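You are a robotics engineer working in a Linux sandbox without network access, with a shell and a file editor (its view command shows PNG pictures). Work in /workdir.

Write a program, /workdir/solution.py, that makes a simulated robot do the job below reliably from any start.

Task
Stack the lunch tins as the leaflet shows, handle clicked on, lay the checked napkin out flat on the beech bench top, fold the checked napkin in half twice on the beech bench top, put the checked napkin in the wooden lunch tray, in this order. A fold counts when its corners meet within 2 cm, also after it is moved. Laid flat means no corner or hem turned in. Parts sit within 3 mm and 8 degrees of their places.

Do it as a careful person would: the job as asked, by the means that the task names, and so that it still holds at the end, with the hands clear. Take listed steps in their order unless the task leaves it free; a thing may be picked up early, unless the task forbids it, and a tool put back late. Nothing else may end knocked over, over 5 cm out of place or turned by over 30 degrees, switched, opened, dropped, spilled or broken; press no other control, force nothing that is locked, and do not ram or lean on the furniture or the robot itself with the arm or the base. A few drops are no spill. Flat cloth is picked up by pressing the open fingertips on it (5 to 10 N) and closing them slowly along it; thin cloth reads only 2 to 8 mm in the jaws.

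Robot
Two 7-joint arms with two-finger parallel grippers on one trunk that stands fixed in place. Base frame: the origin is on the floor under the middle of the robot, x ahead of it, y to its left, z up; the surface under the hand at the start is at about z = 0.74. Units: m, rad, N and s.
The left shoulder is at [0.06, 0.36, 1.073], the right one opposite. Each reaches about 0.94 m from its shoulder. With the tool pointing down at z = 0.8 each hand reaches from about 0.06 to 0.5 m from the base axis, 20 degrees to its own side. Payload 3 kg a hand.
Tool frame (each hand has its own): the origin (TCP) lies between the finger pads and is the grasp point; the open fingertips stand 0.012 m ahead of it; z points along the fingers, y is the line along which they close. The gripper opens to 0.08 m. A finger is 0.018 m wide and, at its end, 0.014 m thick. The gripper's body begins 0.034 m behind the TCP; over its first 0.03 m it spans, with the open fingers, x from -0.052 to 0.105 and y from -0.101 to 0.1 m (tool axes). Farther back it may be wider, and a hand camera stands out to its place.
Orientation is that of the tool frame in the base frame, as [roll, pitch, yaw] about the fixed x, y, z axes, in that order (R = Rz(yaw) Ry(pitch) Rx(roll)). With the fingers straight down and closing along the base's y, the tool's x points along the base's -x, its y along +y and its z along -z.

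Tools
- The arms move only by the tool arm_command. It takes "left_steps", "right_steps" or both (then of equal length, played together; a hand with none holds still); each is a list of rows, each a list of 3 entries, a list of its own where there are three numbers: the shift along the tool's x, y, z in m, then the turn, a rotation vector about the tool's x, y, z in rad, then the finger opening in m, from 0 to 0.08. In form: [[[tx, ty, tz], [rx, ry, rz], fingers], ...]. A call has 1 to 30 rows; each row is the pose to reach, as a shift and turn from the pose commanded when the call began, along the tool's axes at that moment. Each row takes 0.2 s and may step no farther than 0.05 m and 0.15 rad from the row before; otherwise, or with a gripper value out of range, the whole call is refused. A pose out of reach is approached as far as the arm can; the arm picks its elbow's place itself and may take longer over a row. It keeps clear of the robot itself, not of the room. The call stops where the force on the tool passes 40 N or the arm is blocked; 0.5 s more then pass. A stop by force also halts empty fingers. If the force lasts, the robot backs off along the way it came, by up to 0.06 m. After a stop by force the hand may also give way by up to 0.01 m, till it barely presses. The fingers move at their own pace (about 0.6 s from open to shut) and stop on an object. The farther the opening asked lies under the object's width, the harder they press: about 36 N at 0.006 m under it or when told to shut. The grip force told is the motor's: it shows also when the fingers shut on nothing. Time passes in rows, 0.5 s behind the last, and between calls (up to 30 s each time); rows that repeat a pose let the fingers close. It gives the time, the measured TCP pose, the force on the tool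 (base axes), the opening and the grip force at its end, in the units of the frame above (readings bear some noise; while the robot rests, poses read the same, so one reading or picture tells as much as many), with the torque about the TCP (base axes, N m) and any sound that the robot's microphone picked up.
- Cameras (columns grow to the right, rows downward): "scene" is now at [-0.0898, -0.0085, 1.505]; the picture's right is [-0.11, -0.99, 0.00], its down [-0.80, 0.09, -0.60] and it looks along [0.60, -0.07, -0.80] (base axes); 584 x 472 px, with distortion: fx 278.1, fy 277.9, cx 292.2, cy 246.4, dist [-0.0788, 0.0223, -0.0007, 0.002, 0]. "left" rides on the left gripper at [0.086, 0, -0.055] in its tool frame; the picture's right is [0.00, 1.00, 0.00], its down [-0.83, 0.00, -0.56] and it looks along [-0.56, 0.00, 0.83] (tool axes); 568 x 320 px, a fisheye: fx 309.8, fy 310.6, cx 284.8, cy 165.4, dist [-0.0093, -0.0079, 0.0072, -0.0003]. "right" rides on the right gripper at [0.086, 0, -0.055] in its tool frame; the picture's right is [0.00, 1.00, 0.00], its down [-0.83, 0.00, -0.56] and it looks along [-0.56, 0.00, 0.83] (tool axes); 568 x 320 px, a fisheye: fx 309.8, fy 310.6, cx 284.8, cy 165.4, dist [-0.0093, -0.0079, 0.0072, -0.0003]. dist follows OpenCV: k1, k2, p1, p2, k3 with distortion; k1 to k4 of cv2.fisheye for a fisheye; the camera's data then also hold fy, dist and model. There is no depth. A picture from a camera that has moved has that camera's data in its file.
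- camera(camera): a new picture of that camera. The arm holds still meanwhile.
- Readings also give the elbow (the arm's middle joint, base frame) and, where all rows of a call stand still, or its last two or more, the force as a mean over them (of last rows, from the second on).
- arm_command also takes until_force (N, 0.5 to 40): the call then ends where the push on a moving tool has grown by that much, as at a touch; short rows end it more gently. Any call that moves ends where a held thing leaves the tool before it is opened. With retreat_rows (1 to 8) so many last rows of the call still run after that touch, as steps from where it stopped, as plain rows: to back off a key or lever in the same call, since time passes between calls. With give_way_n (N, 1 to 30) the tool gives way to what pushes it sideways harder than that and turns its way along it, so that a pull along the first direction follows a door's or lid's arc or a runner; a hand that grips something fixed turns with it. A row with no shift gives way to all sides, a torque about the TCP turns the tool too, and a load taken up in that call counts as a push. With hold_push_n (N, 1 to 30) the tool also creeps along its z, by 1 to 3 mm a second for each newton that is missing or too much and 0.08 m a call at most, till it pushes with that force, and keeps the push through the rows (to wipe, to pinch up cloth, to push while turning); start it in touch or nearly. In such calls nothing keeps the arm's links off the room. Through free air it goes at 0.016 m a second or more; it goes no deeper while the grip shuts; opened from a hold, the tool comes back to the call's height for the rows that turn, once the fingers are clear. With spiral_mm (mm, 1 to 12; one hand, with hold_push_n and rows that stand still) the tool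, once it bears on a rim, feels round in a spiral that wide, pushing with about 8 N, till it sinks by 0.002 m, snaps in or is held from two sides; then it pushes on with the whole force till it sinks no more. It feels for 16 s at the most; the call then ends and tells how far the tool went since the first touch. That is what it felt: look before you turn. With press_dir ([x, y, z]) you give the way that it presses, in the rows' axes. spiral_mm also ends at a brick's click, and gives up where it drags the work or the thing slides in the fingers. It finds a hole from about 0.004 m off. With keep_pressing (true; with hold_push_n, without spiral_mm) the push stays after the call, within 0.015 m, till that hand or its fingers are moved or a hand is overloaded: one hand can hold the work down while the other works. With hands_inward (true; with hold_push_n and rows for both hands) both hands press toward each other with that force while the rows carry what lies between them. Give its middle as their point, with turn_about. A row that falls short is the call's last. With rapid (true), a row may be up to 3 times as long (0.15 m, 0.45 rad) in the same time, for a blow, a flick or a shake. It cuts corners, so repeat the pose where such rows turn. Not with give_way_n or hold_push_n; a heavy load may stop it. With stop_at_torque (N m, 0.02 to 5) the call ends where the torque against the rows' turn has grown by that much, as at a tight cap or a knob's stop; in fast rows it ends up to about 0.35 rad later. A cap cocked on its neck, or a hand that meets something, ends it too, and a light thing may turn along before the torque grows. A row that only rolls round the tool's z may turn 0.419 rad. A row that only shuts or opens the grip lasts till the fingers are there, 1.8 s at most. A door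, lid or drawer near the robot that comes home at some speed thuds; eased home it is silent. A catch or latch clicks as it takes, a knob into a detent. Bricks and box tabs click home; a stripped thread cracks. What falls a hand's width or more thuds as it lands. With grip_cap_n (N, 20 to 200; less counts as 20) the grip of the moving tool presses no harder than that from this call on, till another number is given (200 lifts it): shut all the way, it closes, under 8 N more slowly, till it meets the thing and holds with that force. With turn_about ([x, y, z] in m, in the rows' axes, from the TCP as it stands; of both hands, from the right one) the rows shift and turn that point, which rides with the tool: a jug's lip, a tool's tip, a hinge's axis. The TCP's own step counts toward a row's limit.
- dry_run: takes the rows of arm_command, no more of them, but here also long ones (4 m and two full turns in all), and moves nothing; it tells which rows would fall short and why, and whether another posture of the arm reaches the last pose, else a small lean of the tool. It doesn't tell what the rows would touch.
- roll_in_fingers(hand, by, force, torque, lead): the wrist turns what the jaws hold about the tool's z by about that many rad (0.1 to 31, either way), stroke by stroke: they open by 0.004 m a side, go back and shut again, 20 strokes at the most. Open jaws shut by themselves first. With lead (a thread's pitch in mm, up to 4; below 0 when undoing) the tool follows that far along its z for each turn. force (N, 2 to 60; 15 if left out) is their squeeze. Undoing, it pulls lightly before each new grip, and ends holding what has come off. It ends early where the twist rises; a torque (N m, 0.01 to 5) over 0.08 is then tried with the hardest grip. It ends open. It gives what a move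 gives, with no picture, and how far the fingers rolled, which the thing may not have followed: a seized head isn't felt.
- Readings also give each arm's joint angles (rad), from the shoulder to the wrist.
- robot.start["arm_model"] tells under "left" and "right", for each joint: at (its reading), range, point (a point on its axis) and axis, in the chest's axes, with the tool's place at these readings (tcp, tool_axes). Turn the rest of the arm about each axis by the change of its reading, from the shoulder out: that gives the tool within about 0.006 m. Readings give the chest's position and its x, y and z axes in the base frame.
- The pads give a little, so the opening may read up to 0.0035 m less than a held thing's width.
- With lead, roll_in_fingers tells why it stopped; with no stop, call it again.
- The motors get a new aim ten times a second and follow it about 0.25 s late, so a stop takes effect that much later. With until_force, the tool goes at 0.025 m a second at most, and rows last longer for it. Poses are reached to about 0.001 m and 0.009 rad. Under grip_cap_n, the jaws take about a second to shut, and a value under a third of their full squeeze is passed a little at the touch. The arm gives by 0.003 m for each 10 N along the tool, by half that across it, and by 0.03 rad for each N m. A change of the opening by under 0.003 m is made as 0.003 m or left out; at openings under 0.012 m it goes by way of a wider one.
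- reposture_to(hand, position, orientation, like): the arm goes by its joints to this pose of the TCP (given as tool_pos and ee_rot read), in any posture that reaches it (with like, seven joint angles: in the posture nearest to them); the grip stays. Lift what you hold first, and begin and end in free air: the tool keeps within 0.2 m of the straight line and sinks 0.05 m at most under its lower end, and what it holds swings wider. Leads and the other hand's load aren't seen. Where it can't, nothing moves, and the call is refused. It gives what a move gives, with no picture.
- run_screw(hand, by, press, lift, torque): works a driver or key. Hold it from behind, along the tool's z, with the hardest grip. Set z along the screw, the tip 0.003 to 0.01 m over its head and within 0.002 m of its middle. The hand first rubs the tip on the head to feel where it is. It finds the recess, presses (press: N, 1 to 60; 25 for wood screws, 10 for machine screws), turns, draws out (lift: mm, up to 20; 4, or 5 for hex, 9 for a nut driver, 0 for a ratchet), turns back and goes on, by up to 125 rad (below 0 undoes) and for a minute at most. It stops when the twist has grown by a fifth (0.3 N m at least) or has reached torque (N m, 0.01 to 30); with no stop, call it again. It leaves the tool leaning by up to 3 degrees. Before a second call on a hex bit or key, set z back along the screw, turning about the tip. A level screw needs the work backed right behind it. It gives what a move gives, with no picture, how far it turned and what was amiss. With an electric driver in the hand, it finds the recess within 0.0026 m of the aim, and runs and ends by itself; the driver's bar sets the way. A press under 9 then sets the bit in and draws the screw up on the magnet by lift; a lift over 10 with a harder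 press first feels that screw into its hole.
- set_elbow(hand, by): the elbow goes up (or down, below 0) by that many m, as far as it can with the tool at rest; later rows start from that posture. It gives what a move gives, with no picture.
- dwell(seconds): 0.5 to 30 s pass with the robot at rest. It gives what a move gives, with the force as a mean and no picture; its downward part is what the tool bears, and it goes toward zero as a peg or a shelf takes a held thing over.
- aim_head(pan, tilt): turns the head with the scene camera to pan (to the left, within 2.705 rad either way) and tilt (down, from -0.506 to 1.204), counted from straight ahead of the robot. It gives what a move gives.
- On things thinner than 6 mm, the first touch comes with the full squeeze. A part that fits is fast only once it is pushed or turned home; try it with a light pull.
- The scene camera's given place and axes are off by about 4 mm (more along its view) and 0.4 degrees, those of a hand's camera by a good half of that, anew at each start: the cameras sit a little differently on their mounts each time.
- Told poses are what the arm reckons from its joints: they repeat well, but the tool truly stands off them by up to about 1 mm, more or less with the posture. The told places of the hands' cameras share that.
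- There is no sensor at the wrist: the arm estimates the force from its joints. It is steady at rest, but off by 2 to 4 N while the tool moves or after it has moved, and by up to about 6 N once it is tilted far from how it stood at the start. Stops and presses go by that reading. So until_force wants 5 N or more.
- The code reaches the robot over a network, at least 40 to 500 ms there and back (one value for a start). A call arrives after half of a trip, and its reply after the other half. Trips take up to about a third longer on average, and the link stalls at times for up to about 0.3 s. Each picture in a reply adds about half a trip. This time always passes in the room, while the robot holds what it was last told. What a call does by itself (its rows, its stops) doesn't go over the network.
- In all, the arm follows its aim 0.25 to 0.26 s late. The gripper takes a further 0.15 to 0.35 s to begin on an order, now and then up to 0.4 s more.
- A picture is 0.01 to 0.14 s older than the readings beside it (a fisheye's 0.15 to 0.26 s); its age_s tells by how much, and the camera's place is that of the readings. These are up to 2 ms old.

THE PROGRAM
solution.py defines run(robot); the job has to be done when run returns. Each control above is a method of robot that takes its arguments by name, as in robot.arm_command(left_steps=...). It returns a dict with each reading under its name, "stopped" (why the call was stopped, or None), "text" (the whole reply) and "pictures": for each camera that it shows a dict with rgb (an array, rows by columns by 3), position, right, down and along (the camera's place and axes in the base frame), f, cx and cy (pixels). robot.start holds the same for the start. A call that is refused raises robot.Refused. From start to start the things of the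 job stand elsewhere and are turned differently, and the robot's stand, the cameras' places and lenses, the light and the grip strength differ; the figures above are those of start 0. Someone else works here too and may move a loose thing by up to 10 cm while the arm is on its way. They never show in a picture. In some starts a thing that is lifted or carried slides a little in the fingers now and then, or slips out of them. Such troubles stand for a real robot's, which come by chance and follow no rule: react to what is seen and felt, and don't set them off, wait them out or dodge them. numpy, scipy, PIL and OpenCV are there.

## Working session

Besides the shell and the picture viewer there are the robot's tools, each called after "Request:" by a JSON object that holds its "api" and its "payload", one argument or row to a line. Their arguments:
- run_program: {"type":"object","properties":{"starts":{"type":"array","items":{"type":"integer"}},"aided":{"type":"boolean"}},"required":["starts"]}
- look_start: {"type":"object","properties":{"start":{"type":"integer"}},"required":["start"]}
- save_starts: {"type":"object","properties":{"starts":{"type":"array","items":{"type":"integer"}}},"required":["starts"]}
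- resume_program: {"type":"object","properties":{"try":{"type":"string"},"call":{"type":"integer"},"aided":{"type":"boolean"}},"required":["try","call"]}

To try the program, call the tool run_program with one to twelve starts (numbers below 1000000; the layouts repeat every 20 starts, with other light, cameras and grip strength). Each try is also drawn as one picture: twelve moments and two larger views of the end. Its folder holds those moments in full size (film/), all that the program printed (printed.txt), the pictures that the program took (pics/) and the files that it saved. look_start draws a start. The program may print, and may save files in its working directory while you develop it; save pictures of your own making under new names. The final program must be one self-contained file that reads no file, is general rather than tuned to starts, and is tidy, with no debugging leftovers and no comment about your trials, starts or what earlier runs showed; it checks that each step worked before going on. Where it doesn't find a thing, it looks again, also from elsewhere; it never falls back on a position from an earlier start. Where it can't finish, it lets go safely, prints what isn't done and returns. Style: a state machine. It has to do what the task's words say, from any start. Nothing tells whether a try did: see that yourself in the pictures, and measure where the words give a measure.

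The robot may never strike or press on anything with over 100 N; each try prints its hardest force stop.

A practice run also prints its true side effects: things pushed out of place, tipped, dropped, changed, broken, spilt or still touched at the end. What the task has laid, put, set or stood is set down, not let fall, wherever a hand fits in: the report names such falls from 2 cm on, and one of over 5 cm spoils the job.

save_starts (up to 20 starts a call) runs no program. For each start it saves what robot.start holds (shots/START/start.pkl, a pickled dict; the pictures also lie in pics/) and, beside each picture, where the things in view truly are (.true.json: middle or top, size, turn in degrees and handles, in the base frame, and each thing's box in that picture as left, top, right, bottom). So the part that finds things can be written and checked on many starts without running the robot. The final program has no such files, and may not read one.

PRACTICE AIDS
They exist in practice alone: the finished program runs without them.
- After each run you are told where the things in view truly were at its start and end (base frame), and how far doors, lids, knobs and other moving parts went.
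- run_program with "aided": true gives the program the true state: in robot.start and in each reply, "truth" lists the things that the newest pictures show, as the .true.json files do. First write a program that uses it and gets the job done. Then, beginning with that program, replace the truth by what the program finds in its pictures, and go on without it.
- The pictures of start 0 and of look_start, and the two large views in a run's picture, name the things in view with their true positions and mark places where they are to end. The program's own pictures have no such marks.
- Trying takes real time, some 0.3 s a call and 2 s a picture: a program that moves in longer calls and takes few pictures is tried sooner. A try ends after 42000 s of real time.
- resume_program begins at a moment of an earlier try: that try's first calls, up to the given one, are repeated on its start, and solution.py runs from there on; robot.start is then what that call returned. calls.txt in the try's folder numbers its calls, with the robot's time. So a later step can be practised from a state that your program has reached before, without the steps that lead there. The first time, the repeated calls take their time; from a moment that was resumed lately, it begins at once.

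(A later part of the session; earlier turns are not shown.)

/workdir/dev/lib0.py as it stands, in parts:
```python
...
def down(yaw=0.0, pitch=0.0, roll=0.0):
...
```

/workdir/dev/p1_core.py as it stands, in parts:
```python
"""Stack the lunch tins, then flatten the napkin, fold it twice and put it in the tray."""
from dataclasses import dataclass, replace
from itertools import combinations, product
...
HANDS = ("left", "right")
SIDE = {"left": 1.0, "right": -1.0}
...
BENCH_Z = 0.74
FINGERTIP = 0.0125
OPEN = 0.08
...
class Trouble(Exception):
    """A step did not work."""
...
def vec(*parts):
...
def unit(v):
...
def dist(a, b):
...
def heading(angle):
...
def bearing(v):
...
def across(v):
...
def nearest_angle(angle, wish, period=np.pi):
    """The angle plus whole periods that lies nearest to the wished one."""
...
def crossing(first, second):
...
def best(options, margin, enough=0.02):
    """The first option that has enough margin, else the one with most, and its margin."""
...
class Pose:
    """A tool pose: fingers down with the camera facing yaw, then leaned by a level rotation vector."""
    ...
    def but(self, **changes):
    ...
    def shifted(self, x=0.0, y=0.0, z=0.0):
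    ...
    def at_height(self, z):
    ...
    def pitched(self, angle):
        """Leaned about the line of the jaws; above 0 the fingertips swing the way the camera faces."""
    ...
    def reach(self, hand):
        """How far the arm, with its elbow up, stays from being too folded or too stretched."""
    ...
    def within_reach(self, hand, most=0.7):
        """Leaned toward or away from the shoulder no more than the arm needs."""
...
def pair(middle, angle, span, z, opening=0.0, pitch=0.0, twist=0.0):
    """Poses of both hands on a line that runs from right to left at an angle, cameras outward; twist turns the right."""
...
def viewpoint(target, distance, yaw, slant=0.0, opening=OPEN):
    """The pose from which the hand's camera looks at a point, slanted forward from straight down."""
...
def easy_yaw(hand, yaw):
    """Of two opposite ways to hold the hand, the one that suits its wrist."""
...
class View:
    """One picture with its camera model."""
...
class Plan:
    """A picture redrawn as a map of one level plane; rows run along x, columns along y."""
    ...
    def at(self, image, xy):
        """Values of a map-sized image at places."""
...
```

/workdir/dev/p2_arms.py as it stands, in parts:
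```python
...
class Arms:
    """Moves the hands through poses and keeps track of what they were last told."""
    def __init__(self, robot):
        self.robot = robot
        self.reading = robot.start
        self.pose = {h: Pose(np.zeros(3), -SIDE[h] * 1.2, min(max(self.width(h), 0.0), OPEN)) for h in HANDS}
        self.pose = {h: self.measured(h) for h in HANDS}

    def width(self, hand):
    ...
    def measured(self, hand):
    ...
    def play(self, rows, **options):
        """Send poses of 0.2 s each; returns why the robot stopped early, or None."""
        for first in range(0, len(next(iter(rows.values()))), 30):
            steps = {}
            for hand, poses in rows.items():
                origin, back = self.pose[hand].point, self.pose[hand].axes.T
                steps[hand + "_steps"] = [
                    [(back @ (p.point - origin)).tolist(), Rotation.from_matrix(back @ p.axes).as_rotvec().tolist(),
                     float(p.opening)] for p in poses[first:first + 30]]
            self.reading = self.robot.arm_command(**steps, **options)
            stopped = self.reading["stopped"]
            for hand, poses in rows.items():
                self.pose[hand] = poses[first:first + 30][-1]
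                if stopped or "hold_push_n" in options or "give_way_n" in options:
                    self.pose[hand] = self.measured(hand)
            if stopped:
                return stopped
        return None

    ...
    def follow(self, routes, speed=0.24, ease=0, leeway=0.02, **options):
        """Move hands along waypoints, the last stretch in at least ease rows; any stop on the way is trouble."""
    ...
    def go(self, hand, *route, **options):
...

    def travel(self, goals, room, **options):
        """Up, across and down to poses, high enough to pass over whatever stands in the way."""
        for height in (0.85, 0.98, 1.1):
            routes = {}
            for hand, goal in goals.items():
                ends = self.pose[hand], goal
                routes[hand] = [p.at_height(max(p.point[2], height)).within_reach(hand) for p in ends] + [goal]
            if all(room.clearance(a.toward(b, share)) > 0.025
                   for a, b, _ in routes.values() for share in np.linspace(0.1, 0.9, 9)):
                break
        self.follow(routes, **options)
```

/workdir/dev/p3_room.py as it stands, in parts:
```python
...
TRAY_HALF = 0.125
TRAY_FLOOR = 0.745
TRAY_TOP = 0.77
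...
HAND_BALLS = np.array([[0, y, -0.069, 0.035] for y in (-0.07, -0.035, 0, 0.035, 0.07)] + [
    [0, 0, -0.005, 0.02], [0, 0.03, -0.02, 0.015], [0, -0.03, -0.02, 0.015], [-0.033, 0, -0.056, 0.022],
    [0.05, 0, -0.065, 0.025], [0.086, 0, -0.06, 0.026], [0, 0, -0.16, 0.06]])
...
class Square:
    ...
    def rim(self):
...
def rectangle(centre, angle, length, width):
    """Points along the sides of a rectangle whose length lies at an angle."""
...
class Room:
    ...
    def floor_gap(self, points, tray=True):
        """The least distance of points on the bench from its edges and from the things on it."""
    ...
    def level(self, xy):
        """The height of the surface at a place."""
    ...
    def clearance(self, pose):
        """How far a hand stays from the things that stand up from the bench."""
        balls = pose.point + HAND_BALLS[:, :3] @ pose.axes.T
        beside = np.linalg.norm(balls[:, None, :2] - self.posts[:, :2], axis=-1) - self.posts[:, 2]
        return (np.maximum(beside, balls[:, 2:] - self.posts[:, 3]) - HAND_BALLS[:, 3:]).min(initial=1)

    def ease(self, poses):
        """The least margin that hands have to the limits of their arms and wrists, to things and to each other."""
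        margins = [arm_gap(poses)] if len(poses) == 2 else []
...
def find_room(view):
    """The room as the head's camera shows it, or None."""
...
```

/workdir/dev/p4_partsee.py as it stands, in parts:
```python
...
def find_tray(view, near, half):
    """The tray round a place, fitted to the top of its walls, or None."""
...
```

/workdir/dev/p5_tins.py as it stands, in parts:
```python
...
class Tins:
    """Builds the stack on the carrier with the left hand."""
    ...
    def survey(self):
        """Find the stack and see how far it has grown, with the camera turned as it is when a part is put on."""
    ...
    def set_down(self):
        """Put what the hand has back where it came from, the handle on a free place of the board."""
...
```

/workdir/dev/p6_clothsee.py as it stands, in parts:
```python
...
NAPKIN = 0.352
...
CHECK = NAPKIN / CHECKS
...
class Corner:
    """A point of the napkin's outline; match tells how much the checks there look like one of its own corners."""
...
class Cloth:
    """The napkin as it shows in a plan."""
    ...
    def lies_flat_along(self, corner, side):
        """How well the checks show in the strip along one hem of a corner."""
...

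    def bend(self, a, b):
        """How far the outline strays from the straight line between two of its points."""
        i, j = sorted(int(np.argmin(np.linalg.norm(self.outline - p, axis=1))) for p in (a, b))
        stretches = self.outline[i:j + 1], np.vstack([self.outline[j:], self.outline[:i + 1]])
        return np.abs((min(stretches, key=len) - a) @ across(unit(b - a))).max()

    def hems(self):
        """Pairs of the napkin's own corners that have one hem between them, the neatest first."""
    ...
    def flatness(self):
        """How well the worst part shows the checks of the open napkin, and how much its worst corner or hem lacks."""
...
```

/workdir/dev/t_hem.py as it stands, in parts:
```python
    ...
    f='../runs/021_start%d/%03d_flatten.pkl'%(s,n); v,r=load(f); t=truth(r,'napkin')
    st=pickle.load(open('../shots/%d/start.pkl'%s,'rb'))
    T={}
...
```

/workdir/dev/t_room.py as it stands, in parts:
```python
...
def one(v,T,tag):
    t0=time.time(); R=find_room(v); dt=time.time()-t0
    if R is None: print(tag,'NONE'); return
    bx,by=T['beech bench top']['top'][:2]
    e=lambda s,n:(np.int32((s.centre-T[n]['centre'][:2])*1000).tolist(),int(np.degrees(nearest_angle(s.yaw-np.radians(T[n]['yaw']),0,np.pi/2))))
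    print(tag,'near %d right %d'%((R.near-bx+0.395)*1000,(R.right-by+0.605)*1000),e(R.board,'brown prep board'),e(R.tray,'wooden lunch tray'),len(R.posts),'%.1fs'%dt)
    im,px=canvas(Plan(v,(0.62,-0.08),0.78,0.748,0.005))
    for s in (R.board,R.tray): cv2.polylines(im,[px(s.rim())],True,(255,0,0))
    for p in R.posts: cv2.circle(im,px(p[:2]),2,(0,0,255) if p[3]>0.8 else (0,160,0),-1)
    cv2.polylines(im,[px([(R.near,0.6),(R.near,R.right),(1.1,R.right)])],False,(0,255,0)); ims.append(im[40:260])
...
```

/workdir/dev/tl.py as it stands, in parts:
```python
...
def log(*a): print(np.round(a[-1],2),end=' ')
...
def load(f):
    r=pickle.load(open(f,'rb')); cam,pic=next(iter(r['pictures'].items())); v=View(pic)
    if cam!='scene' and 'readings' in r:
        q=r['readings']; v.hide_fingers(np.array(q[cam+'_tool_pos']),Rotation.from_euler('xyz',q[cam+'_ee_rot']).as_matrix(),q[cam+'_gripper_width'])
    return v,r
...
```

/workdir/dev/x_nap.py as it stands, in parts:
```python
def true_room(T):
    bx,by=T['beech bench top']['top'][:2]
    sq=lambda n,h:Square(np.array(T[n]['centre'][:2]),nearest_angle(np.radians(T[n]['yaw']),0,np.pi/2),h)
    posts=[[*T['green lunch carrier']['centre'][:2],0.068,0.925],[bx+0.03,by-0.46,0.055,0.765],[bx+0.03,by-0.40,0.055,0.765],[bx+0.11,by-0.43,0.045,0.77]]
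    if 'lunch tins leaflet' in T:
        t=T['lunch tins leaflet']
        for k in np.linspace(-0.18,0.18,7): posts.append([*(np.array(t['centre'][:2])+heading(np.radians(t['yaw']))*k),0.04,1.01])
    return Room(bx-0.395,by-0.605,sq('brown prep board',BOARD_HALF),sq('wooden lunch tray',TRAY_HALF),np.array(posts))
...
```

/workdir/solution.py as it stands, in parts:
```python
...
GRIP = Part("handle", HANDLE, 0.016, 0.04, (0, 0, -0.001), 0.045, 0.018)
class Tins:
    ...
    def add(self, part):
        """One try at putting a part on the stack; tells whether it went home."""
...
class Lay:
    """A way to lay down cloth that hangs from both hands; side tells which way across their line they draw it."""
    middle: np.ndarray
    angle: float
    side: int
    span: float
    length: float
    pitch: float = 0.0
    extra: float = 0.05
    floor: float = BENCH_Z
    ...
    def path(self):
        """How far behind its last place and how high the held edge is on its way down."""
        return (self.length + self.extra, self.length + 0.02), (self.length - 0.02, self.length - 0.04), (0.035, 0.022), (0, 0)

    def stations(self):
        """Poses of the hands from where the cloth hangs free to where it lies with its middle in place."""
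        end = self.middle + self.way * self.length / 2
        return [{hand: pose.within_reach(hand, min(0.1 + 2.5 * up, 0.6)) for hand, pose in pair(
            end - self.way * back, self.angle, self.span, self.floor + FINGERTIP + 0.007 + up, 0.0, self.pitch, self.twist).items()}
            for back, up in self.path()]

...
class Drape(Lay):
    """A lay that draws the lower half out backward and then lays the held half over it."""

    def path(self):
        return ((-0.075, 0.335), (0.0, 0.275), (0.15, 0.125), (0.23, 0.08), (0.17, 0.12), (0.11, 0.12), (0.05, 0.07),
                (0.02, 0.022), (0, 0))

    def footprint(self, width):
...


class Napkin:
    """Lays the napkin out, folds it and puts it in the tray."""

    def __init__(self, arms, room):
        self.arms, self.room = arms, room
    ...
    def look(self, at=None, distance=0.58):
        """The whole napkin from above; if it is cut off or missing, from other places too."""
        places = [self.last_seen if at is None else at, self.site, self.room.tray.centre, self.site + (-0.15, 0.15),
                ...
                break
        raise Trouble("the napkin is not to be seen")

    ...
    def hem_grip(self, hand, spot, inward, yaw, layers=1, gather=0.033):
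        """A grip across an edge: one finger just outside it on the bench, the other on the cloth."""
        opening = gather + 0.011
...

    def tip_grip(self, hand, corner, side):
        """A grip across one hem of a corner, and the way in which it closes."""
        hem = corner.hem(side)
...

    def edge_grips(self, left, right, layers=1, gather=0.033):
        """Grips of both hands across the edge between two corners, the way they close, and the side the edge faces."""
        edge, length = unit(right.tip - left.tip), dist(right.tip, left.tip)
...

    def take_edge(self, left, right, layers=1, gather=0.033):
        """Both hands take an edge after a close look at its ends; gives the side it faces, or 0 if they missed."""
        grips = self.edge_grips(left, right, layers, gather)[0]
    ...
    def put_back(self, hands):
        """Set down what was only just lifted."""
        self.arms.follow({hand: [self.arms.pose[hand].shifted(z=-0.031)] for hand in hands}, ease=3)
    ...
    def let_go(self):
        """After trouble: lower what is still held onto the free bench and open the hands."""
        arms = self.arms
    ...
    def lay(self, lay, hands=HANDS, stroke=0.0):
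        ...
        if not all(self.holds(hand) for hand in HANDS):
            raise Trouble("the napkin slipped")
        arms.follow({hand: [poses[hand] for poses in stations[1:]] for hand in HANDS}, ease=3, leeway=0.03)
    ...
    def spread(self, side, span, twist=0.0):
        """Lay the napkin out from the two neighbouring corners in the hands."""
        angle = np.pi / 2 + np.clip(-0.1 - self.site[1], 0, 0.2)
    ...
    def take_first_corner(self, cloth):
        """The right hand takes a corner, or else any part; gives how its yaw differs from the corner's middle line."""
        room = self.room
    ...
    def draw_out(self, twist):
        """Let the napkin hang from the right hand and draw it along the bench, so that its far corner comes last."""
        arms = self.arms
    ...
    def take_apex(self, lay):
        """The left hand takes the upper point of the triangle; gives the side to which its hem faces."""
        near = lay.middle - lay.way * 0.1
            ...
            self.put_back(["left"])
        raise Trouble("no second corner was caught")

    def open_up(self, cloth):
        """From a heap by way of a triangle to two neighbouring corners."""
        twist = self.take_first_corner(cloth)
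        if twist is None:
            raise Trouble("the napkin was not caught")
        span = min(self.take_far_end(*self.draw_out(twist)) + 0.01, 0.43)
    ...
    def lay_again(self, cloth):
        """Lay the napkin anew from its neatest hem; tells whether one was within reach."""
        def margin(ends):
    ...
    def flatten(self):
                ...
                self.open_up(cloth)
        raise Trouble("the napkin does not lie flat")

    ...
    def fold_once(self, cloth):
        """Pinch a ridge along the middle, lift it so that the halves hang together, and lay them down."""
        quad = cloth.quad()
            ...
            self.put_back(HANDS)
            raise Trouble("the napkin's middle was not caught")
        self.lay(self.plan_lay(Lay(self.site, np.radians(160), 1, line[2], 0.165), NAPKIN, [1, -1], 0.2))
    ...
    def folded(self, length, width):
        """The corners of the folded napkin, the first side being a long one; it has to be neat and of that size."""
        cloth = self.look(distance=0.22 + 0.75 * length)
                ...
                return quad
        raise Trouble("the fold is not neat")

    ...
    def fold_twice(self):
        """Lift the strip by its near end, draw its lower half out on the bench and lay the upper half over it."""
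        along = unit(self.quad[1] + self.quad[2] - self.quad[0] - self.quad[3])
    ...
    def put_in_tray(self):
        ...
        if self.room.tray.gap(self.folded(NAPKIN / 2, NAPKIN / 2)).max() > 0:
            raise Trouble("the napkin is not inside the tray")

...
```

```bash
cd /workdir && cp dev/p7_napkin.py dev/old_p7_v2.py && python3 - <<'E'
def sub(path, *pairs):
    s=open(path).read()
    for a,b in pairs:
        assert a in s, (path,a[:60])
        s=s.replace(a,b)
    open(path,'w').write(s)
sub('dev/p2_arms.py',
("        self.reading = robot.start\n","        self.reading = robot.start\n        self.heard = \"\"\n"),
("            stopped = self.reading[\"stopped\"]\n","            self.heard += self.reading[\"text\"].partition(\"heard:\")[2]\n            stopped = self.reading[\"stopped\"]\n"),
("    def travel(self, goals, room, **options):\n        \"\"\"Up, across and down to poses, high enough to pass over whatever stands in the way.\"\"\"\n",
 "    def travel(self, goals, room, **options):\n        \"\"\"Up, across and down to poses, high enough to pass over whatever stands in the way.\"\"\"\n        if all(dist(self.pose[hand].point, goal.point) < 0.1 for hand, goal in goals.items()):\n            return self.follow({hand: [goal] for hand, goal in goals.items()}, **options)\n"))
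sub('dev/p3_room.py',
("""        beside = np.linalg.norm(balls[:, None, :2] - self.posts[:, :2], axis=-1) - self.posts[:, 2]
        return (np.maximum(beside, balls[:, 2:] - self.posts[:, 3]) - HAND_BALLS[:, 3:]).min(initial=1)
""","""        beside = np.linalg.norm(balls[:, None, :2] - self.posts[:, :2], axis=-1) - self.posts[:, 2]
        posts = np.maximum(beside, balls[:, 2:] - self.posts[:, 3]).min(1, initial=1)
        walls = np.maximum(abs(self.tray.gap(balls[:, :2])), balls[:, 2] - TRAY_TOP + 0.008)
        return (np.minimum(posts, walls) - HAND_BALLS[:, 3]).min()
"""))
sub('dev/p6_clothsee.py',
("    def bend(self, a, b):",'''    def edge_at(self, spot, inward, leeway=0.025):
        """The spot moved along a line onto the outline, or None where the outline does not show there."""
        depth, aside = (self.outline - spot) @ inward, (self.outline - spot) @ across(inward)
        here = (abs(depth) < leeway) & (abs(aside) < 0.012) & ~self.cut
        return spot + inward * np.percentile(depth[here], 20) if here.sum() > 5 else None

    def phase(self, spot, way):
        """How far, as an angle, a spot lies along a way behind the beginning of a red stripe."""
        t, s = np.mgrid[-1.875:2:0.25, -1.75:2:0.5].reshape(2, -1)
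        seen = self.plan.at(self.redness, spot + CHECK * (np.outer(t, way) + np.outer(s, across(way))))
        return np.angle(1j * seen @ np.exp(-1j * np.pi * t))

    def bend(self, a, b):'''))
E
cat > dev/p7_napkin.py <<'E'


# ---------------------------------------------------------------- handling the napkin

ONE_LAYER = 0.0012
TWO_LAYERS = 0.0028
CLOSE_PITCH = 0.2
CLOSE_SPAN = 0.125
HALF = NAPKIN / 2
DROP = 0.007
GATHER = 0.033
END_GATHER = 0.033
END_ROLL = 0.0013
END_PITCH = 0.2
END_SPAN = 0.125
RIDGE_OPENING = 0.045
OVERLAP = 0.026


@dataclass(frozen=True)
class Lay:
    """A way to lay down cloth that hangs from both hands; side tells which way across their line they draw it."""
    middle: np.ndarray
    angle: float
    side: int
    span: float
    length: float
    pitch: float = 0.0
    extra: float = 0.05
    floor: float = BENCH_Z
    twist: float = 0.0

    @property
    def way(self):
        return across(heading(self.angle)) * self.side

    @property
    def end(self):
        return self.middle + self.way * (self.length - GATHER) / 2

    def path(self):
        """How far behind its last place and how high the held edge is on its way down."""
        return ((self.length + self.extra, self.length + 0.027), (self.length - 0.02, self.length - 0.033),
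                (0.035, 0.029), (0, DROP))

    def stations(self):
        """Poses of the hands from where the cloth hangs free to where it lies with its middle in place."""
        return [{hand: pose.within_reach(hand, min(0.08 + 2.5 * up, 0.6)) for hand, pose in pair(
            self.end - self.way * back, self.angle, self.span, self.floor + FINGERTIP + up, 0.0, self.pitch, self.twist).items()}
            for back, up in self.path()]

    def footprint(self, width):
        return rectangle(self.middle - self.way * self.extra / 2, self.angle, width, self.length + GATHER + self.extra)

    def corners(self, width, way):
        """The left and right corner of the laid cloth's edge that faces a way."""
        return edge_toward(rectangle(self.middle, self.angle, width, self.length + GATHER)[::6], way)


class Drape(Lay):
    """A lay that draws the lower half out backward and then lays the held half over it."""

    def path(self):
        return ((-0.048, 0.342), (0.027, 0.282), (0.177, 0.132), (0.257, 0.087), (0.18, 0.127),
                (0.11, 0.122), (0.05, 0.075), (0.02, 0.032), (0, DROP + 0.003))

    def footprint(self, width):
        return rectangle(self.middle + self.way * 0.01, self.angle, width, self.length + 0.1)


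def edge_toward(quad, way):
    """The left and right corner of a four-sided figure's edge that faces a way."""
    ends = sorted(np.argsort(quad @ way)[2:], key=lambda k: -quad[k, 1])
    return [Corner(quad[k], unit(unit(quad[k - 1] - quad[k]) + unit(quad[k - 3] - quad[k])), np.pi / 2, 0) for k in ends]


class Napkin:
    """Lays the napkin out, folds it and puts it in the tray."""

    def __init__(self, arms, room):
        self.arms, self.room = arms, room
        board_edge = room.board.rim()[:, 1].min()
        self.site = vec(max(0.565, room.near + 0.24), min(board_edge - 0.25, room.right + 0.52))
        self.last_seen = self.site
        self.rest = Pose(vec(0.45, self.site[1] + 0.45, 1.1), -0.5)
        self.openings = 0
        self.spine = self.quad = None
        self.berth = self.plan_berth()

    # ------------------------------------------------------------ looking

    def glance(self, hand, at, half, cell=0.0012):
        return Cloth(Plan(self.arms.look(hand), at, half, self.room.level(at) + 0.002, cell))

    def look(self, at=None, distance=0.58):
        """The whole napkin from above; if it is cut off or missing, from other places too."""
        places = [self.last_seen if at is None else at, self.site, self.room.tray.centre, self.site + (-0.15, 0.15),
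                  self.site + (0.15, 0.0)]
        cloth = None
        for attempt in range(7):
            place = places.pop(0)
            view = viewpoint(vec(place + (0.07 * distance, 0), BENCH_Z), distance, 0.0, 0.1).within_reach("right")
            self.arms.travel({"right": view, "left": self.rest}, self.room, leeway=0.2)
            cloth = self.glance("right", place, 0.55 * distance, distance / 400)
            if cloth.area and (not cloth.cut.any() or attempt >= 2):
                self.last_seen = cloth.middle
                return cloth
            if cloth.area:
                places.insert(0, cloth.middle + (0.02 * attempt, 0))
            distance = min(distance * 1.25, 0.62)
            if not places:
                break
        raise Trouble("the napkin is not to be seen")

    def close_look(self, hand, corner):
        """A corner as the hand that hovers over it sees it, and the cloth round it."""
        cloth = self.glance(hand, corner.tip, 0.12, 0.0008)
        near = [k for k in cloth.corners if dist(k.tip, corner.tip) < 0.03]
        return min(near, key=lambda k: dist(k.tip, corner.tip), default=corner), cloth

    # ------------------------------------------------------------ taking and laying

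    def holds(self, hand, least=ONE_LAYER):
        return self.arms.pose[hand].opening == 0 and least < self.arms.width(hand) < 0.03

    def press(self, grips, inward=None, force=8):
        """Set the open fingertips on the cloth and shut them; with inward, the inner finger stays put."""
        arms = self.arms
        arms.follow({hand: [grip.shifted(z=0.011), grip] for hand, grip in grips.items()}, ease=3)
        rows = {hand: [grip] * 4 + [grip.but(opening=0.0)] for hand, grip in grips.items()}
        if inward is not None:
            shares = 0.2, 0.4, 0.6, 0.8, 1, 1, 1, 1, 1
            rows = {hand: [grip] * 4 + [grip.but(opening=grip.opening * (1 - shut)).shifted(*inward * grip.opening * moved / 2)
                                        for shut, moved in zip(shares, (0, *shares))] for hand, grip in grips.items()}
        arms.play(rows, hold_push_n=force, grip_cap_n=25)
        if max(arms.width(hand) for hand in grips) > 0.008:
            arms.play({hand: [arms.pose[hand].but(opening=0.0)] * 3 for hand in grips})

    def pinch(self, grips, inward=None, force=8):
        """Take cloth off the bench and lift it a little; across an edge, one hand shuts after the other."""
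        arms = self.arms
        grips = {hand: grip.at_height(self.room.level(grip.point[:2]) + FINGERTIP + 0.003 + 0.009 * np.hypot(*grip.lean))
                 for hand, grip in grips.items()}
        arms.travel({hand: grip.shifted(z=0.085) for hand, grip in grips.items()}, self.room)
        arms.follow({hand: [grip.shifted(z=0.03)] for hand, grip in grips.items()})
        if inward is None or len(grips) == 1:
            self.press(grips, inward, force)
        else:
            self.press({"right": grips["right"]}, inward, force)
            slack = unit(grips["left"].point - grips["right"].point)[:2] * 0.004
            arms.play({"right": [arms.pose["right"].but(opening=0.0).shifted(*slack, 0.003)]})
            self.press({"left": grips["left"]}, inward, force)
        arms.play(arms.rows({hand: [arms.pose[hand].but(opening=0.0).shifted(z=z) for z in (0.015, 0.04)]
                             for hand in grips}, 0.13))
        return all(self.holds(hand) for hand in grips)

    def hem_grip(self, hand, spot, inward, yaw, gather=GATHER, thickness=0.0012):
        """A grip across an edge: one finger just outside it on the bench, the other on the cloth."""
        opening = gather + 0.011
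        roll = -thickness / (opening + 0.009) * across(inward)
        return Pose(vec(spot + inward * (gather - opening / 2), self.room.level(spot) + FINGERTIP),
                    nearest_angle(yaw, -SIDE[hand] * 1.2, 2 * np.pi), opening, roll)

    def tip_grip(self, hand, corner, side):
        """A grip across one hem of a corner, and the way in which it closes."""
        hem = corner.hem(side)
        return self.hem_grip(hand, corner.tip + hem * 0.016, -side * across(hem), bearing(hem)), -side * across(hem)

    def edge_grips(self, left, right, cloths=None):
        """Grips of both hands across the edge between two corners, the way they close, and the side the edge faces."""
        edge, length = unit(right.tip - left.tip), dist(right.tip, left.tip)
        side = np.sign(across(edge) @ (left.inward + right.inward))
        inward = across(edge) * side
        span, pitch, *fold = (length - 0.032, 0.0) if length > 0.25 else (END_SPAN, END_PITCH, END_GATHER, END_ROLL)
        grips = {}
        for hand, pose in pair((left.tip + right.tip) / 2, bearing(-edge), span, 0).items():
            spot = cloths[hand].edge_at(pose.point[:2], inward) if cloths else None
            grips[hand] = self.hem_grip(hand, pose.point[:2] if spot is None else spot, inward, pose.yaw, *fold).pitched(pitch)
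        return grips, inward, side

    def take_edge(self, left, right):
        """Both hands take an edge after a close look at its ends; gives the side it faces, or 0 if they missed."""
        grips = self.edge_grips(left, right)[0]
        apart = 0.05 * (dist(left.tip, right.tip) < 0.25)
        self.arms.travel({hand: grip.shifted(*-apart * heading(grip.yaw), 0.12) for hand, grip in grips.items()}, self.room)
        corners, cloths = zip(self.close_look("left", left), self.close_look("right", right))
        grips, inward, side = self.edge_grips(*corners, dict(zip(HANDS, cloths)))
        if self.pinch(grips, inward):
            return side
        self.put_back(HANDS)
        return 0

    def corner_grip(self, hand, corner, depth, opening):
        spot = corner.tip + corner.inward * depth
        return Pose(vec(spot, self.room.level(spot) + FINGERTIP), easy_yaw(hand, bearing(corner.inward)), opening)

    def release(self, hands, outward=(0.0, 0.0)):
        """Open the hands, with the inner fingers staying put, and lift them."""
        arms = self.arms
        start = {hand: arms.pose[hand] for hand in hands}
        arms.play({hand: [pose.but(opening=0.034).shifted(*np.multiply(outward, by)) for by in (0, 0.008, 0.015)]
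                   for hand, pose in start.items()})
        arms.follow({hand: [arms.pose[hand].shifted(z=z) for z in (0.03, 0.09)] for hand in hands}, leeway=0.2)

    def put_back(self, hands):
        """Set down what was only just lifted."""
        self.arms.follow({hand: [self.arms.pose[hand].shifted(z=-0.025)] for hand in hands}, ease=2)
        self.release(hands)

    def let_go(self):
        """After trouble: lower what is still held onto the free bench and open the hands."""
        arms = self.arms
        arms.pose = {hand: arms.measured(hand) for hand in HANDS}
        holding = [hand for hand in HANDS if self.holds(hand)]
        for hand in HANDS:
            if hand not in holding:
                pose = arms.pose[hand].but(opening=0.04)
                aside = Pose(vec(0.45, self.site[1] + 0.45 * SIDE[hand], 1.1), -0.5 * SIDE[hand])
                arms.go(hand, pose, pose.at_height(max(pose.point[2], 1.0)), aside, leeway=1)
        if holding:
            shift = self.site - np.mean([arms.pose[hand].point[:2] for hand in holding], 0)
            high = {hand: arms.pose[hand].at_height(max(arms.pose[hand].point[2], 1.0)) for hand in holding}
            low = {hand: pose.shifted(*shift) for hand, pose in high.items()}
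            arms.follow({hand: [high[hand], low[hand], low[hand].at_height(0.8)] for hand in holding}, leeway=1)
            self.release(holding)
        self.last_seen = self.site

    def ease(self, lay):
        return min(self.room.ease(poses) for poses in lay.stations()) + 0.01

    def plan_lay(self, wish, width, sides, leeway=0.3, step=0.02, then=lambda lay: 1):
        """The lay nearest to the wished one that suits both arms and what follows, with the cloth on the free bench."""
        def margin(lay):
            gap = self.room.floor_gap(lay.footprint(width))
            for test in (then, self.ease):
                gap = gap - 0.02 if gap < -0.02 else min(gap, test(lay))
            return gap

        changes = product(np.arange(-4, 5) * step, np.arange(-4, 5) * step, np.arange(-2, 3) * leeway / 2, sides)
        changes = sorted(changes, key=lambda c: np.hypot(c[0], c[1]) + 0.15 * abs(c[2]))
        lay, ease = best((replace(wish, middle=wish.middle + (x, y), angle=wish.angle + twist, side=side)
                          for x, y, twist, side in changes), margin)
        log('  plan', lay.middle, np.degrees(lay.angle), lay.side, ease)
        return lay

    def hoist(self, lay):
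        """Lift the cloth in both hands till it hangs, and bring it to where the lay begins."""
        arms = self.arms
        first = lay.stations()[0]
        left, right = (arms.pose[hand].point for hand in HANDS)
        middle, span = (left + right) / 2, dist(left, right)
        angle = nearest_angle(bearing(left - right), np.pi / 2, 2 * np.pi)
        twist = arms.pose["right"].yaw - angle
        goal = (first["left"].point + first["right"].point) / 2
        top = max(goal[2], middle[2])
        route = [{hand: arms.pose[hand].at_height(middle[2] + min(0.14, top - middle[2])) for hand in HANDS}]
        for share in (0.25, 0.5, 0.75):
            z = min(top, route[0]["left"].point[2] + 0.5 * share)
            poses = pair(middle[:2] + (goal - middle)[:2] * share, angle + (lay.angle - angle) * share,
                         span + (lay.span - span) * share, z, 0.0, lay.pitch, twist + (lay.twist - twist) * share)
            route.append({hand: pose.within_reach(hand, 0.4) for hand, pose in poses.items()})
        self.draw(route + [first])

    def draw(self, stations, **options):
        self.arms.follow({hand: [poses[hand] for poses in stations] for hand in HANDS}, leeway=0.03, **options)
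        if not all(self.holds(hand) for hand in HANDS):
            raise Trouble("the napkin slipped")

    def lay(self, lay, hands=HANDS):
        """Let the cloth hang, draw it down onto its place, and open the hands."""
        self.hoist(lay)
        self.draw(lay.stations()[1:], ease=3)
        self.release(hands, lay.way)
        self.last_seen = lay.middle

    def spread(self, side, span, twist=0.0):
        """Lay the napkin out from the two neighbouring corners in the hands."""
        angle = np.pi / 2 + np.clip(-0.1 - self.site[1], 0, 0.2)
        self.lay(self.plan_lay(Lay(self.site, angle, side, span, NAPKIN - GATHER, extra=0.06, twist=twist), NAPKIN, [side]))

    # ------------------------------------------------------------ laying it flat

    def suits(self, hand, grip):
        return self.room.ease({hand: grip}) > -0.01 and grip.point[0] > self.room.near + 0.03

    def take_first_corner(self, cloth):
        """The right hand takes a corner, or else any part; gives how its yaw differs from the corner's middle line."""
        corners = [k for k in cloth.corners if self.suits("right", self.corner_grip("right", k, 0.02, 0.05))]
        corners.sort(key=lambda k: 2 * (k.tip[1] - cloth.middle[1]) - k.grade)
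        choice = max(self.openings - 1, 0) // 2 % (len(corners) + 1)
        self.openings += 1
        if choice == len(corners):
            grip = Pose(vec(cloth.middle, 0), 0.7 * self.openings % 2, 0.05)
            return 0.0 if self.pinch({"right": grip}) else None
        corner = corners[choice]
        self.arms.travel({"right": self.corner_grip("right", corner, 0.0, OPEN).shifted(z=0.15)}, self.room)
        corner, close = self.close_look("right", corner)
        layered = self.openings % 2 == 0
        for side in sorted((-1, 1), key=lambda s: -close.lies_flat_along(corner, -s)):
            grip, inward = self.tip_grip("right", corner, side)
            if layered:
                grip, inward = Pose(vec(corner.tip + corner.hem(side) * 0.02 + inward * 0.036, grip.point[2]), grip.yaw, 0.036), None
            if corner.grade > 0.3 and self.suits("right", grip):
                if self.pinch({"right": grip}, inward):
                    return side * np.pi / 4
                self.put_back(["right"])
                break
        return 0.0 if self.pinch({"right": self.corner_grip("right", corner, 0.03, 0.06)}) else None

    def draw_out(self, twist):
        """Let the napkin hang from the right hand and draw it along the bench, so that its far corner comes last."""
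        arms = self.arms
        start, end = vec(max(0.42, self.room.near + 0.11), self.site[1] + 0.17), self.site + (0.08, -0.33)
        way = unit(end - start)
        path = [Pose(vec(start + way * along, BENCH_Z + up), bearing(-way) + twist, 0.0).within_reach("right")
                for along, up in ((0.08, 0.45), (0.0, 0.51), (0.07, 0.41), (0.25, 0.35), (0.46, 0.17), (0.53, 0.13))]
        arms.go("right", arms.pose["right"].shifted(z=0.12), *path, leeway=0.05)
        if not self.holds("right"):
            raise Trouble("the napkin slipped")
        return start + way * 0.14, way

    def far_end(self, near, way):
        """The end of the drawn-out napkin, seen by the left hand."""
        view = viewpoint(vec(near, BENCH_Z), 0.34, bearing(way), 0.45).within_reach("left")
        self.arms.travel({"left": view}, self.room, leeway=0.1)
        cloth = self.glance("left", near, 0.24)
        if not len(cloth.outline):
            raise Trouble("the napkin's far end is not to be seen")
        tip = cloth.outline[np.argmin(cloth.outline @ way)]
        ends = [k for k in cloth.corners if (k.tip - tip) @ way < 0.025 and k.inward @ way > 0.5]
        return max(ends, key=lambda k: k.grade, default=Corner(tip, way, np.pi / 2, 0))

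    def take_diagonal(self, twist):
        """Get opposite corners into the hands; the right hand moves to the far end as long as that is too near."""
        arms = self.arms
        for regrasps in range(3):
            near, way = self.draw_out(twist)
            held = arms.pose["right"]
            for attempt in range(3):
                end = self.far_end(near, way)
                grip = self.corner_grip("left", end, 0.03 + 0.006 * attempt, 0.065)
                span = dist(grip.point, held.point)
                log('  span', span)
                if span < (0.375, 0.35, 0.3)[regrasps] or self.room.ease({"left": grip, "right": held}) < -0.01:
                    break
                if self.pinch({"left": grip}):
                    return twist, span
                self.release(["left"])
            arms.follow({"left": [self.rest], "right": [held.shifted(*-way * 0.13).at_height(0.8)]}, leeway=0.1)
            self.release(["right"])
            grip, twist = self.corner_grip("right", end, 0.03, 0.06), 0.0
            if regrasps == 2 or not self.suits("right", grip) or not self.pinch({"right": grip}):
                break
        raise Trouble("no opposite corners were caught")

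    def take_apex(self, lay):
        """The left hand takes the upper point of the triangle; gives the side to which its hem faces."""
        near = lay.middle - lay.way * 0.1
        held = self.arms.pose["right"]
        for attempt in range(3):
            view = viewpoint(vec(near, BENCH_Z), 0.3, bearing(held.point[:2] - near), 0.55).within_reach("left")
            self.arms.travel({"left": view}, self.room, leeway=0.1)
            corners = self.glance("left", near, 0.2).corners
            if not corners:
                break
            apex = max(corners, key=lambda k: 0.05 * k.grade - k.tip @ lay.way)
            side = max((-1, 1), key=lambda s: apex.hem(s) @ (held.point[:2] - apex.tip))
            grip, inward = self.tip_grip("left", apex, side)
            grip, ease = best([grip, grip.pitched(CLOSE_PITCH)], lambda g: self.room.ease({"left": g, "right": held}))
            if ease < -0.01:
                break
            if self.pinch({"left": grip}, inward) and (attempt or not self.holds("left", TWO_LAYERS)):
                return -side
            self.put_back(["left"])
        raise Trouble("no second corner was caught")

    def open_up(self, cloth):
        """From a heap by way of a triangle to two neighbouring corners."""
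        twist = self.take_first_corner(cloth)
        if twist is None:
            raise Trouble("the napkin was not caught")
        twist, span = self.take_diagonal(twist)
        span = min(span + 0.01, 0.43)
        wish = Lay(self.site + (0.006, 0), np.radians(80), -1, span, 0.235, CLOSE_PITCH, twist=twist)
        lay = self.plan_lay(wish, span - 0.05, [-1], 0.1)
        self.lay(lay, ["left"])
        side = self.take_apex(lay)
        self.spread(side, 0.31, twist - side * np.pi / 4 if twist else 0.0)

    def lay_again(self, cloth):
        """Lay the napkin anew from its neatest hem; tells whether one was within reach."""
        def margin(ends):
            grips = self.edge_grips(*ends)[0]
            left, right = (grips[hand].point[:2] for hand in HANDS)
            return min(self.room.ease(grips), left[1] - right[1] + 0.1, self.room.floor_gap(np.array([left, right])) - 0.02)

        for hem in cloth.hems():
            ends, ease = best((hem, hem[::-1]), margin, 1)
            if ease > -0.008:
                side = self.take_edge(*ends)
                if side:
                    self.spread(side, 0.316)
                return True
        return False

    def flatten(self):
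        relays = 0
        for _ in range(9):
            cloth = self.look()
            match, lack = cloth.flatness()
            log('flat?', cloth.area / NAPKIN ** 2, match, lack, len(cloth.hems()))
            if match > 0.5 and lack < 0.014 and cloth.area > 0.95 * NAPKIN ** 2:
                return cloth
            if cloth.area > 0.62 * NAPKIN ** 2 and relays < 4 and self.lay_again(cloth):
                relays += 1
            else:
                relays = 0
                self.open_up(cloth)
        raise Trouble("the napkin does not lie flat")

    # ------------------------------------------------------------ folding

    def middle_grips(self, cloth):
        """Grips of both hands astride the border between the checks that halves the open napkin."""
        quad = cloth.quad()
        middles = (quad + np.roll(quad, 1, 0)) / 2
        lines = [((middles[k] + middles[k - 2]) / 2, nearest_angle(bearing(middles[k] - middles[k - 2]), np.pi / 2),
                  dist(middles[k], middles[k - 2]) - 0.05) for k in (0, 1)]
        lines.sort(key=lambda line: abs(line[1] - np.pi / 2))
        line, _ = best(lines, lambda line: self.room.ease(pair(*line, BENCH_Z + FINGERTIP)), 0)
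        grips, way, along = pair(*line, BENCH_Z + FINGERTIP, RIDGE_OPENING), across(heading(line[1])), heading(line[1])
        self.arms.travel({hand: grip.shifted(z=0.1) for hand, grip in grips.items()}, self.room)
        spots = {hand: grip.point[:2] - SIDE[hand] * along * 0.015 for hand, grip in grips.items()}
        border = nearest_angle(0, np.angle(sum(np.exp(1j * cloth.phase(spot, way)) for spot in spots.values())))
        for hand, spot in spots.items():
            beyond = nearest_angle(self.glance(hand, spot, 0.06, 0.0008).phase(spot, way) - border, 0, 2 * np.pi)
            log('  border', hand, nearest_angle(cloth.phase(spot, way) - border, 0, 2 * np.pi) / np.pi * CHECK * 1000, beyond / np.pi * CHECK * 1000)
            grips[hand] = grips[hand].shifted(*-way * CHECK * beyond / np.pi)
        return grips, line[2]

    def fold_once(self, cloth):
        """Pinch a ridge along the middle, lift it so that the halves hang together, and lay them down."""
        def next_grips(lay):
            return self.room.ease(self.edge_grips(*lay.corners(NAPKIN, -heading(nearest_angle(lay.angle, 0))))[0])

        grips, span = self.middle_grips(cloth)
        if not self.pinch(grips, force=10):
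            self.put_back(HANDS)
            raise Trouble("the napkin's middle was not caught")
        self.lay(self.plan_lay(Lay(self.site, np.radians(160), 1, span, 0.16), NAPKIN, [1, -1], 0.2, then=next_grips))
        self.folded(NAPKIN, HALF)

    def folded(self, length, width):
        """The corners of the folded napkin, the first side being a long one; it has to be neat and of that size."""
        cloth = self.look(distance=0.22 + 0.75 * length)
        quad = cloth.quad()
        if quad is not None:
            if dist(quad[0], quad[1]) < dist(quad[1], quad[2]):
                quad = np.roll(quad, 1, 0)
            excess = np.linalg.norm(quad - np.roll(quad, -1, 0), axis=1) - (length, width, length, width)
            log('folded', excess, cloth.area / (length * width))
            if -0.024 < excess.min() and excess.max() < 0.016 and cloth.area > 0.85 * length * width:
                self.quad = quad
                return quad
        raise Trouble("the fold is not neat")

    def take_folded(self, way, length):
        """Both hands take the edge of the folded napkin that faces a way."""
        for _ in range(3):
            if self.take_edge(*edge_toward(self.quad, way)):
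                return
            self.part_hands()
            self.folded(length, HALF)
        raise Trouble("the folded napkin was not caught")

    def plan_drape(self):
        """Where to fold the second time, so that the tray can be brought alongside."""
        later = replace(self.room, tray=self.berth)

        def beside_tray(lay):
            packet = rectangle(lay.middle, lay.angle, HALF, HALF)
            return min(self.berth.gap(packet).min() - 0.005, later.ease(self.edge_grips(*lay.corners(HALF, -lay.way))[0]))

        wish = Drape(self.site + (0.01, 0.1), np.radians(90), 1, END_SPAN, 0.146, END_PITCH)
        return self.plan_lay(wish, HALF, [1], 0.4, 0.025, beside_tray)

    def onto_lower_half(self, lay):
        """The drape moved so that the held end comes down on the end that lies on the bench."""
        ends, sides = [], []
        for hand in HANDS:
            cloth = self.glance(hand, lay.middle, 0.17, 0.001)
            outward = SIDE[hand] * heading(lay.angle)
            end = cloth.edge_at(lay.end + lay.way * OVERLAP + outward * 0.045, -lay.way, 0.07)
            side = None if end is None else cloth.edge_at(end - lay.way * 0.045 + outward * 0.043, -outward, 0.04)
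            if side is None:
                raise Trouble("the napkin's lower half is not to be seen")
            ends.append(end)
            sides.append(side)
        moved = replace(lay, angle=nearest_angle(bearing(ends[0] - ends[1]), lay.angle))
        middle = crossing((ends[0], heading(moved.angle)), (np.mean(sides, 0), moved.way))
        log('  lower', (middle - lay.end) * 1000, np.degrees(moved.angle - lay.angle), dist(*sides))
        return replace(moved, middle=moved.middle + middle - moved.way * OVERLAP - moved.end)

    def fold_twice(self):
        """Lift the strip by its near end, draw its lower half out on the bench and lay the upper half over it."""
        along = unit(self.quad[1] + self.quad[2] - self.quad[0] - self.quad[3])
        self.take_folded(-along * np.sign(along[0]), NAPKIN)
        lay = self.plan_drape()
        self.hoist(lay)
        self.draw(lay.stations()[1:5])
        lay = self.onto_lower_half(lay)
        self.draw(lay.stations()[5:], ease=3)
        self.release(HANDS, lay.way)
        self.spine, self.last_seen = -lay.way, lay.middle
        self.part_hands()
        self.folded(HALF, HALF)

    def part_hands(self):
        self.arms.follow({hand: [self.arms.pose[hand].shifted(y=0.03 * SIDE[hand], z=0.12)] for hand in HANDS}, leeway=0.2)

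    # ------------------------------------------------------------ into the tray

    def tray_lay(self, tray):
        return Lay(tray.centre, tray.yaw + np.pi / 2, -1, END_SPAN, 0.14, END_PITCH, floor=TRAY_FLOOR + 0.003)

    def plan_berth(self):
        """The place farthest to the right where both hands reach into the tray."""
        def margin(tray):
            gap = self.room.floor_gap(tray.rim(), tray=False) + 0.012
            return gap - 0.02 if gap < 0 else min(gap, self.ease(self.tray_lay(tray)))

        places = product(np.arange(-0.4, -0.2, 0.015), np.arange(0.44, 0.57, 0.015), (0.0, 0.2))
        berth, ease = best((Square(vec(x, y), yaw, TRAY_HALF) for y, x, yaw in places), margin)
        log('  berth', berth.centre, berth.yaw, ease)
        return berth

    def put_in_tray(self):
        self.last_seen = self.quad.mean(0)
        self.folded(HALF, HALF)
        self.take_folded(self.spine, HALF)
        self.lay(self.tray_lay(self.room.tray))
        self.part_hands()
        self.check_in_tray()

    def check_in_tray(self):
        self.last_seen = self.room.tray.centre
        if self.room.tray.gap(self.folded(HALF, HALF)).max() > 0:
            raise Trouble("the napkin is not inside the tray")
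E
cat > dev/p8_tray.py <<'E'


# ---------------------------------------------------------------- moving the tray

ASIDE = {hand: Pose(vec(0.45, 0.5 * SIDE[hand], 1.15), -0.5 * SIDE[hand]) for hand in HANDS}


def step_aside(arms):
    """Both hands up and out of the head's view."""
    arms.follow({hand: [arms.pose[hand].at_height(max(arms.pose[hand].point[2], 1.0)), ASIDE[hand]] for hand in HANDS}, leeway=1)


class Tray:
    """Slides the tray over the bench with the right hand on its far wall."""

    def __init__(self, arms, room):
        self.arms, self.room = arms, room
        self.home = None
        self.parking = Square(vec(room.near + 0.185, room.right + 0.14), 0.0, TRAY_HALF)

    def locate(self):
        room = self.room
        for distance in (0.4, 0.48, 0.4):
            view = viewpoint(vec(room.tray.centre + (0.015, 0), BENCH_Z), distance, 0.0, 0.13).within_reach("right")
            self.arms.travel({"right": view}, room, leeway=0.2)
            tray = find_tray(self.arms.look("right"), room.tray.centre, 0.13)
            if tray:
                room.tray = tray
                return
            step_aside(self.arms)
            room.tray = (find_room(self.arms.look("scene")) or room).tray
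        raise Trouble("the tray is not to be seen")

    @staticmethod
    def grip(tray, opening, up=0.0):
        return Pose(vec(tray.centre + heading(tray.yaw) * 0.1225, TRAY_TOP + 0.002 + up), tray.yaw + np.pi / 2, opening)

    def take(self):
        arms = self.arms
        for _ in range(3):
            self.locate()
            tray = self.room.tray
            arms.travel({"right": self.grip(tray, 0.03, 0.08)}, self.room)
            arms.go("right", self.grip(tray, 0.03, 0.018))
            if not arms.play(arms.rows({"right": [self.grip(tray, 0.03)]}, 0.05), until_force=9):
                arms.play({"right": [self.grip(tray, 0.0)]}, grip_cap_n=40)
                if 0.0025 < arms.width("right") < 0.012:
                    self.home = self.home or tray
                    return
            self.let_go()
        raise Trouble("the tray was not caught")

    def let_go(self):
        pose = self.arms.measured("right").but(opening=0.02)
        self.arms.go("right", pose, pose, pose, pose.shifted(z=0.08), leeway=1)

    def slide(self, goal):
        """Along the bench's near side, round the things farther back."""
        self.take()
        start = self.room.tray
        nearer, farther = sorted((start, goal), key=lambda tray: tray.centre[0])
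        corner = replace(farther, centre=vec(nearer.centre[0], farther.centre[1]))
        try:
            self.arms.go("right", self.grip(corner, 0.0), self.grip(goal, 0.0), speed=0.15)
            if self.arms.width("right") < 0.0025:
                raise Trouble("the tray slipped")
            self.room.tray = goal
        finally:
            self.let_go()

    def stands_at(self, place):
        tray = self.room.tray
        return dist(tray.centre, place.centre) < 0.025 and abs(nearest_angle(tray.yaw - place.yaw, 0, np.pi / 2)) < 0.15
E
cat > dev/p9_job.py <<'E'


# ---------------------------------------------------------------- the job

class Job:
    """The state machine: each state is a method that does one step, checks it, and names the next state."""

    TRIES = {"look_round": 4, "stack_tins": 24, "flatten": 12}
    TASKS = ("the tins are not stacked with the handle clicked on", "the napkin is not laid out flat",
             "the napkin is not folded twice", "the napkin is not in the tray", "the tray is not back in its place")

    def __init__(self, robot):
        self.robot, self.arms = robot, Arms(robot)
        self.room = self.tins = self.tray = self.napkin = self.open_cloth = None
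        self.visits = {}
        self.done = 0

    def look_round(self):
        self.robot.aim_head(pan=(0.0, -0.15, 0.15, 0.0)[self.visits["look_round"] - 1], tilt=0.9)
        step_aside(self.arms)
        self.room = find_room(self.arms.look("scene"))
        if not self.room:
            return "look_round"
        self.tins, self.tray = Tins(self.arms, self.room), Tray(self.arms, self.room)
        return "stack_tins"

    def stack_tins(self):
        self.tins.survey()
        if PARTS[self.tins.top] is not GRIP:
            self.tins.add()
            return "stack_tins"
        self.done = 1
        self.napkin = Napkin(self.arms, self.room)
        return "park_tray"

    def park_tray(self):
        self.arms.travel({"left": self.napkin.rest}, self.room, leeway=0.2)
        if self.tray.home is None or not self.tray.stands_at(self.tray.parking):
            self.tray.slide(self.tray.parking)
        return "flatten"

    def flatten(self):
        self.done = 1
        self.open_cloth = self.napkin.flatten()
        self.done = 2
        return "fold_once"

    def fold_once(self):
        self.napkin.fold_once(self.open_cloth)
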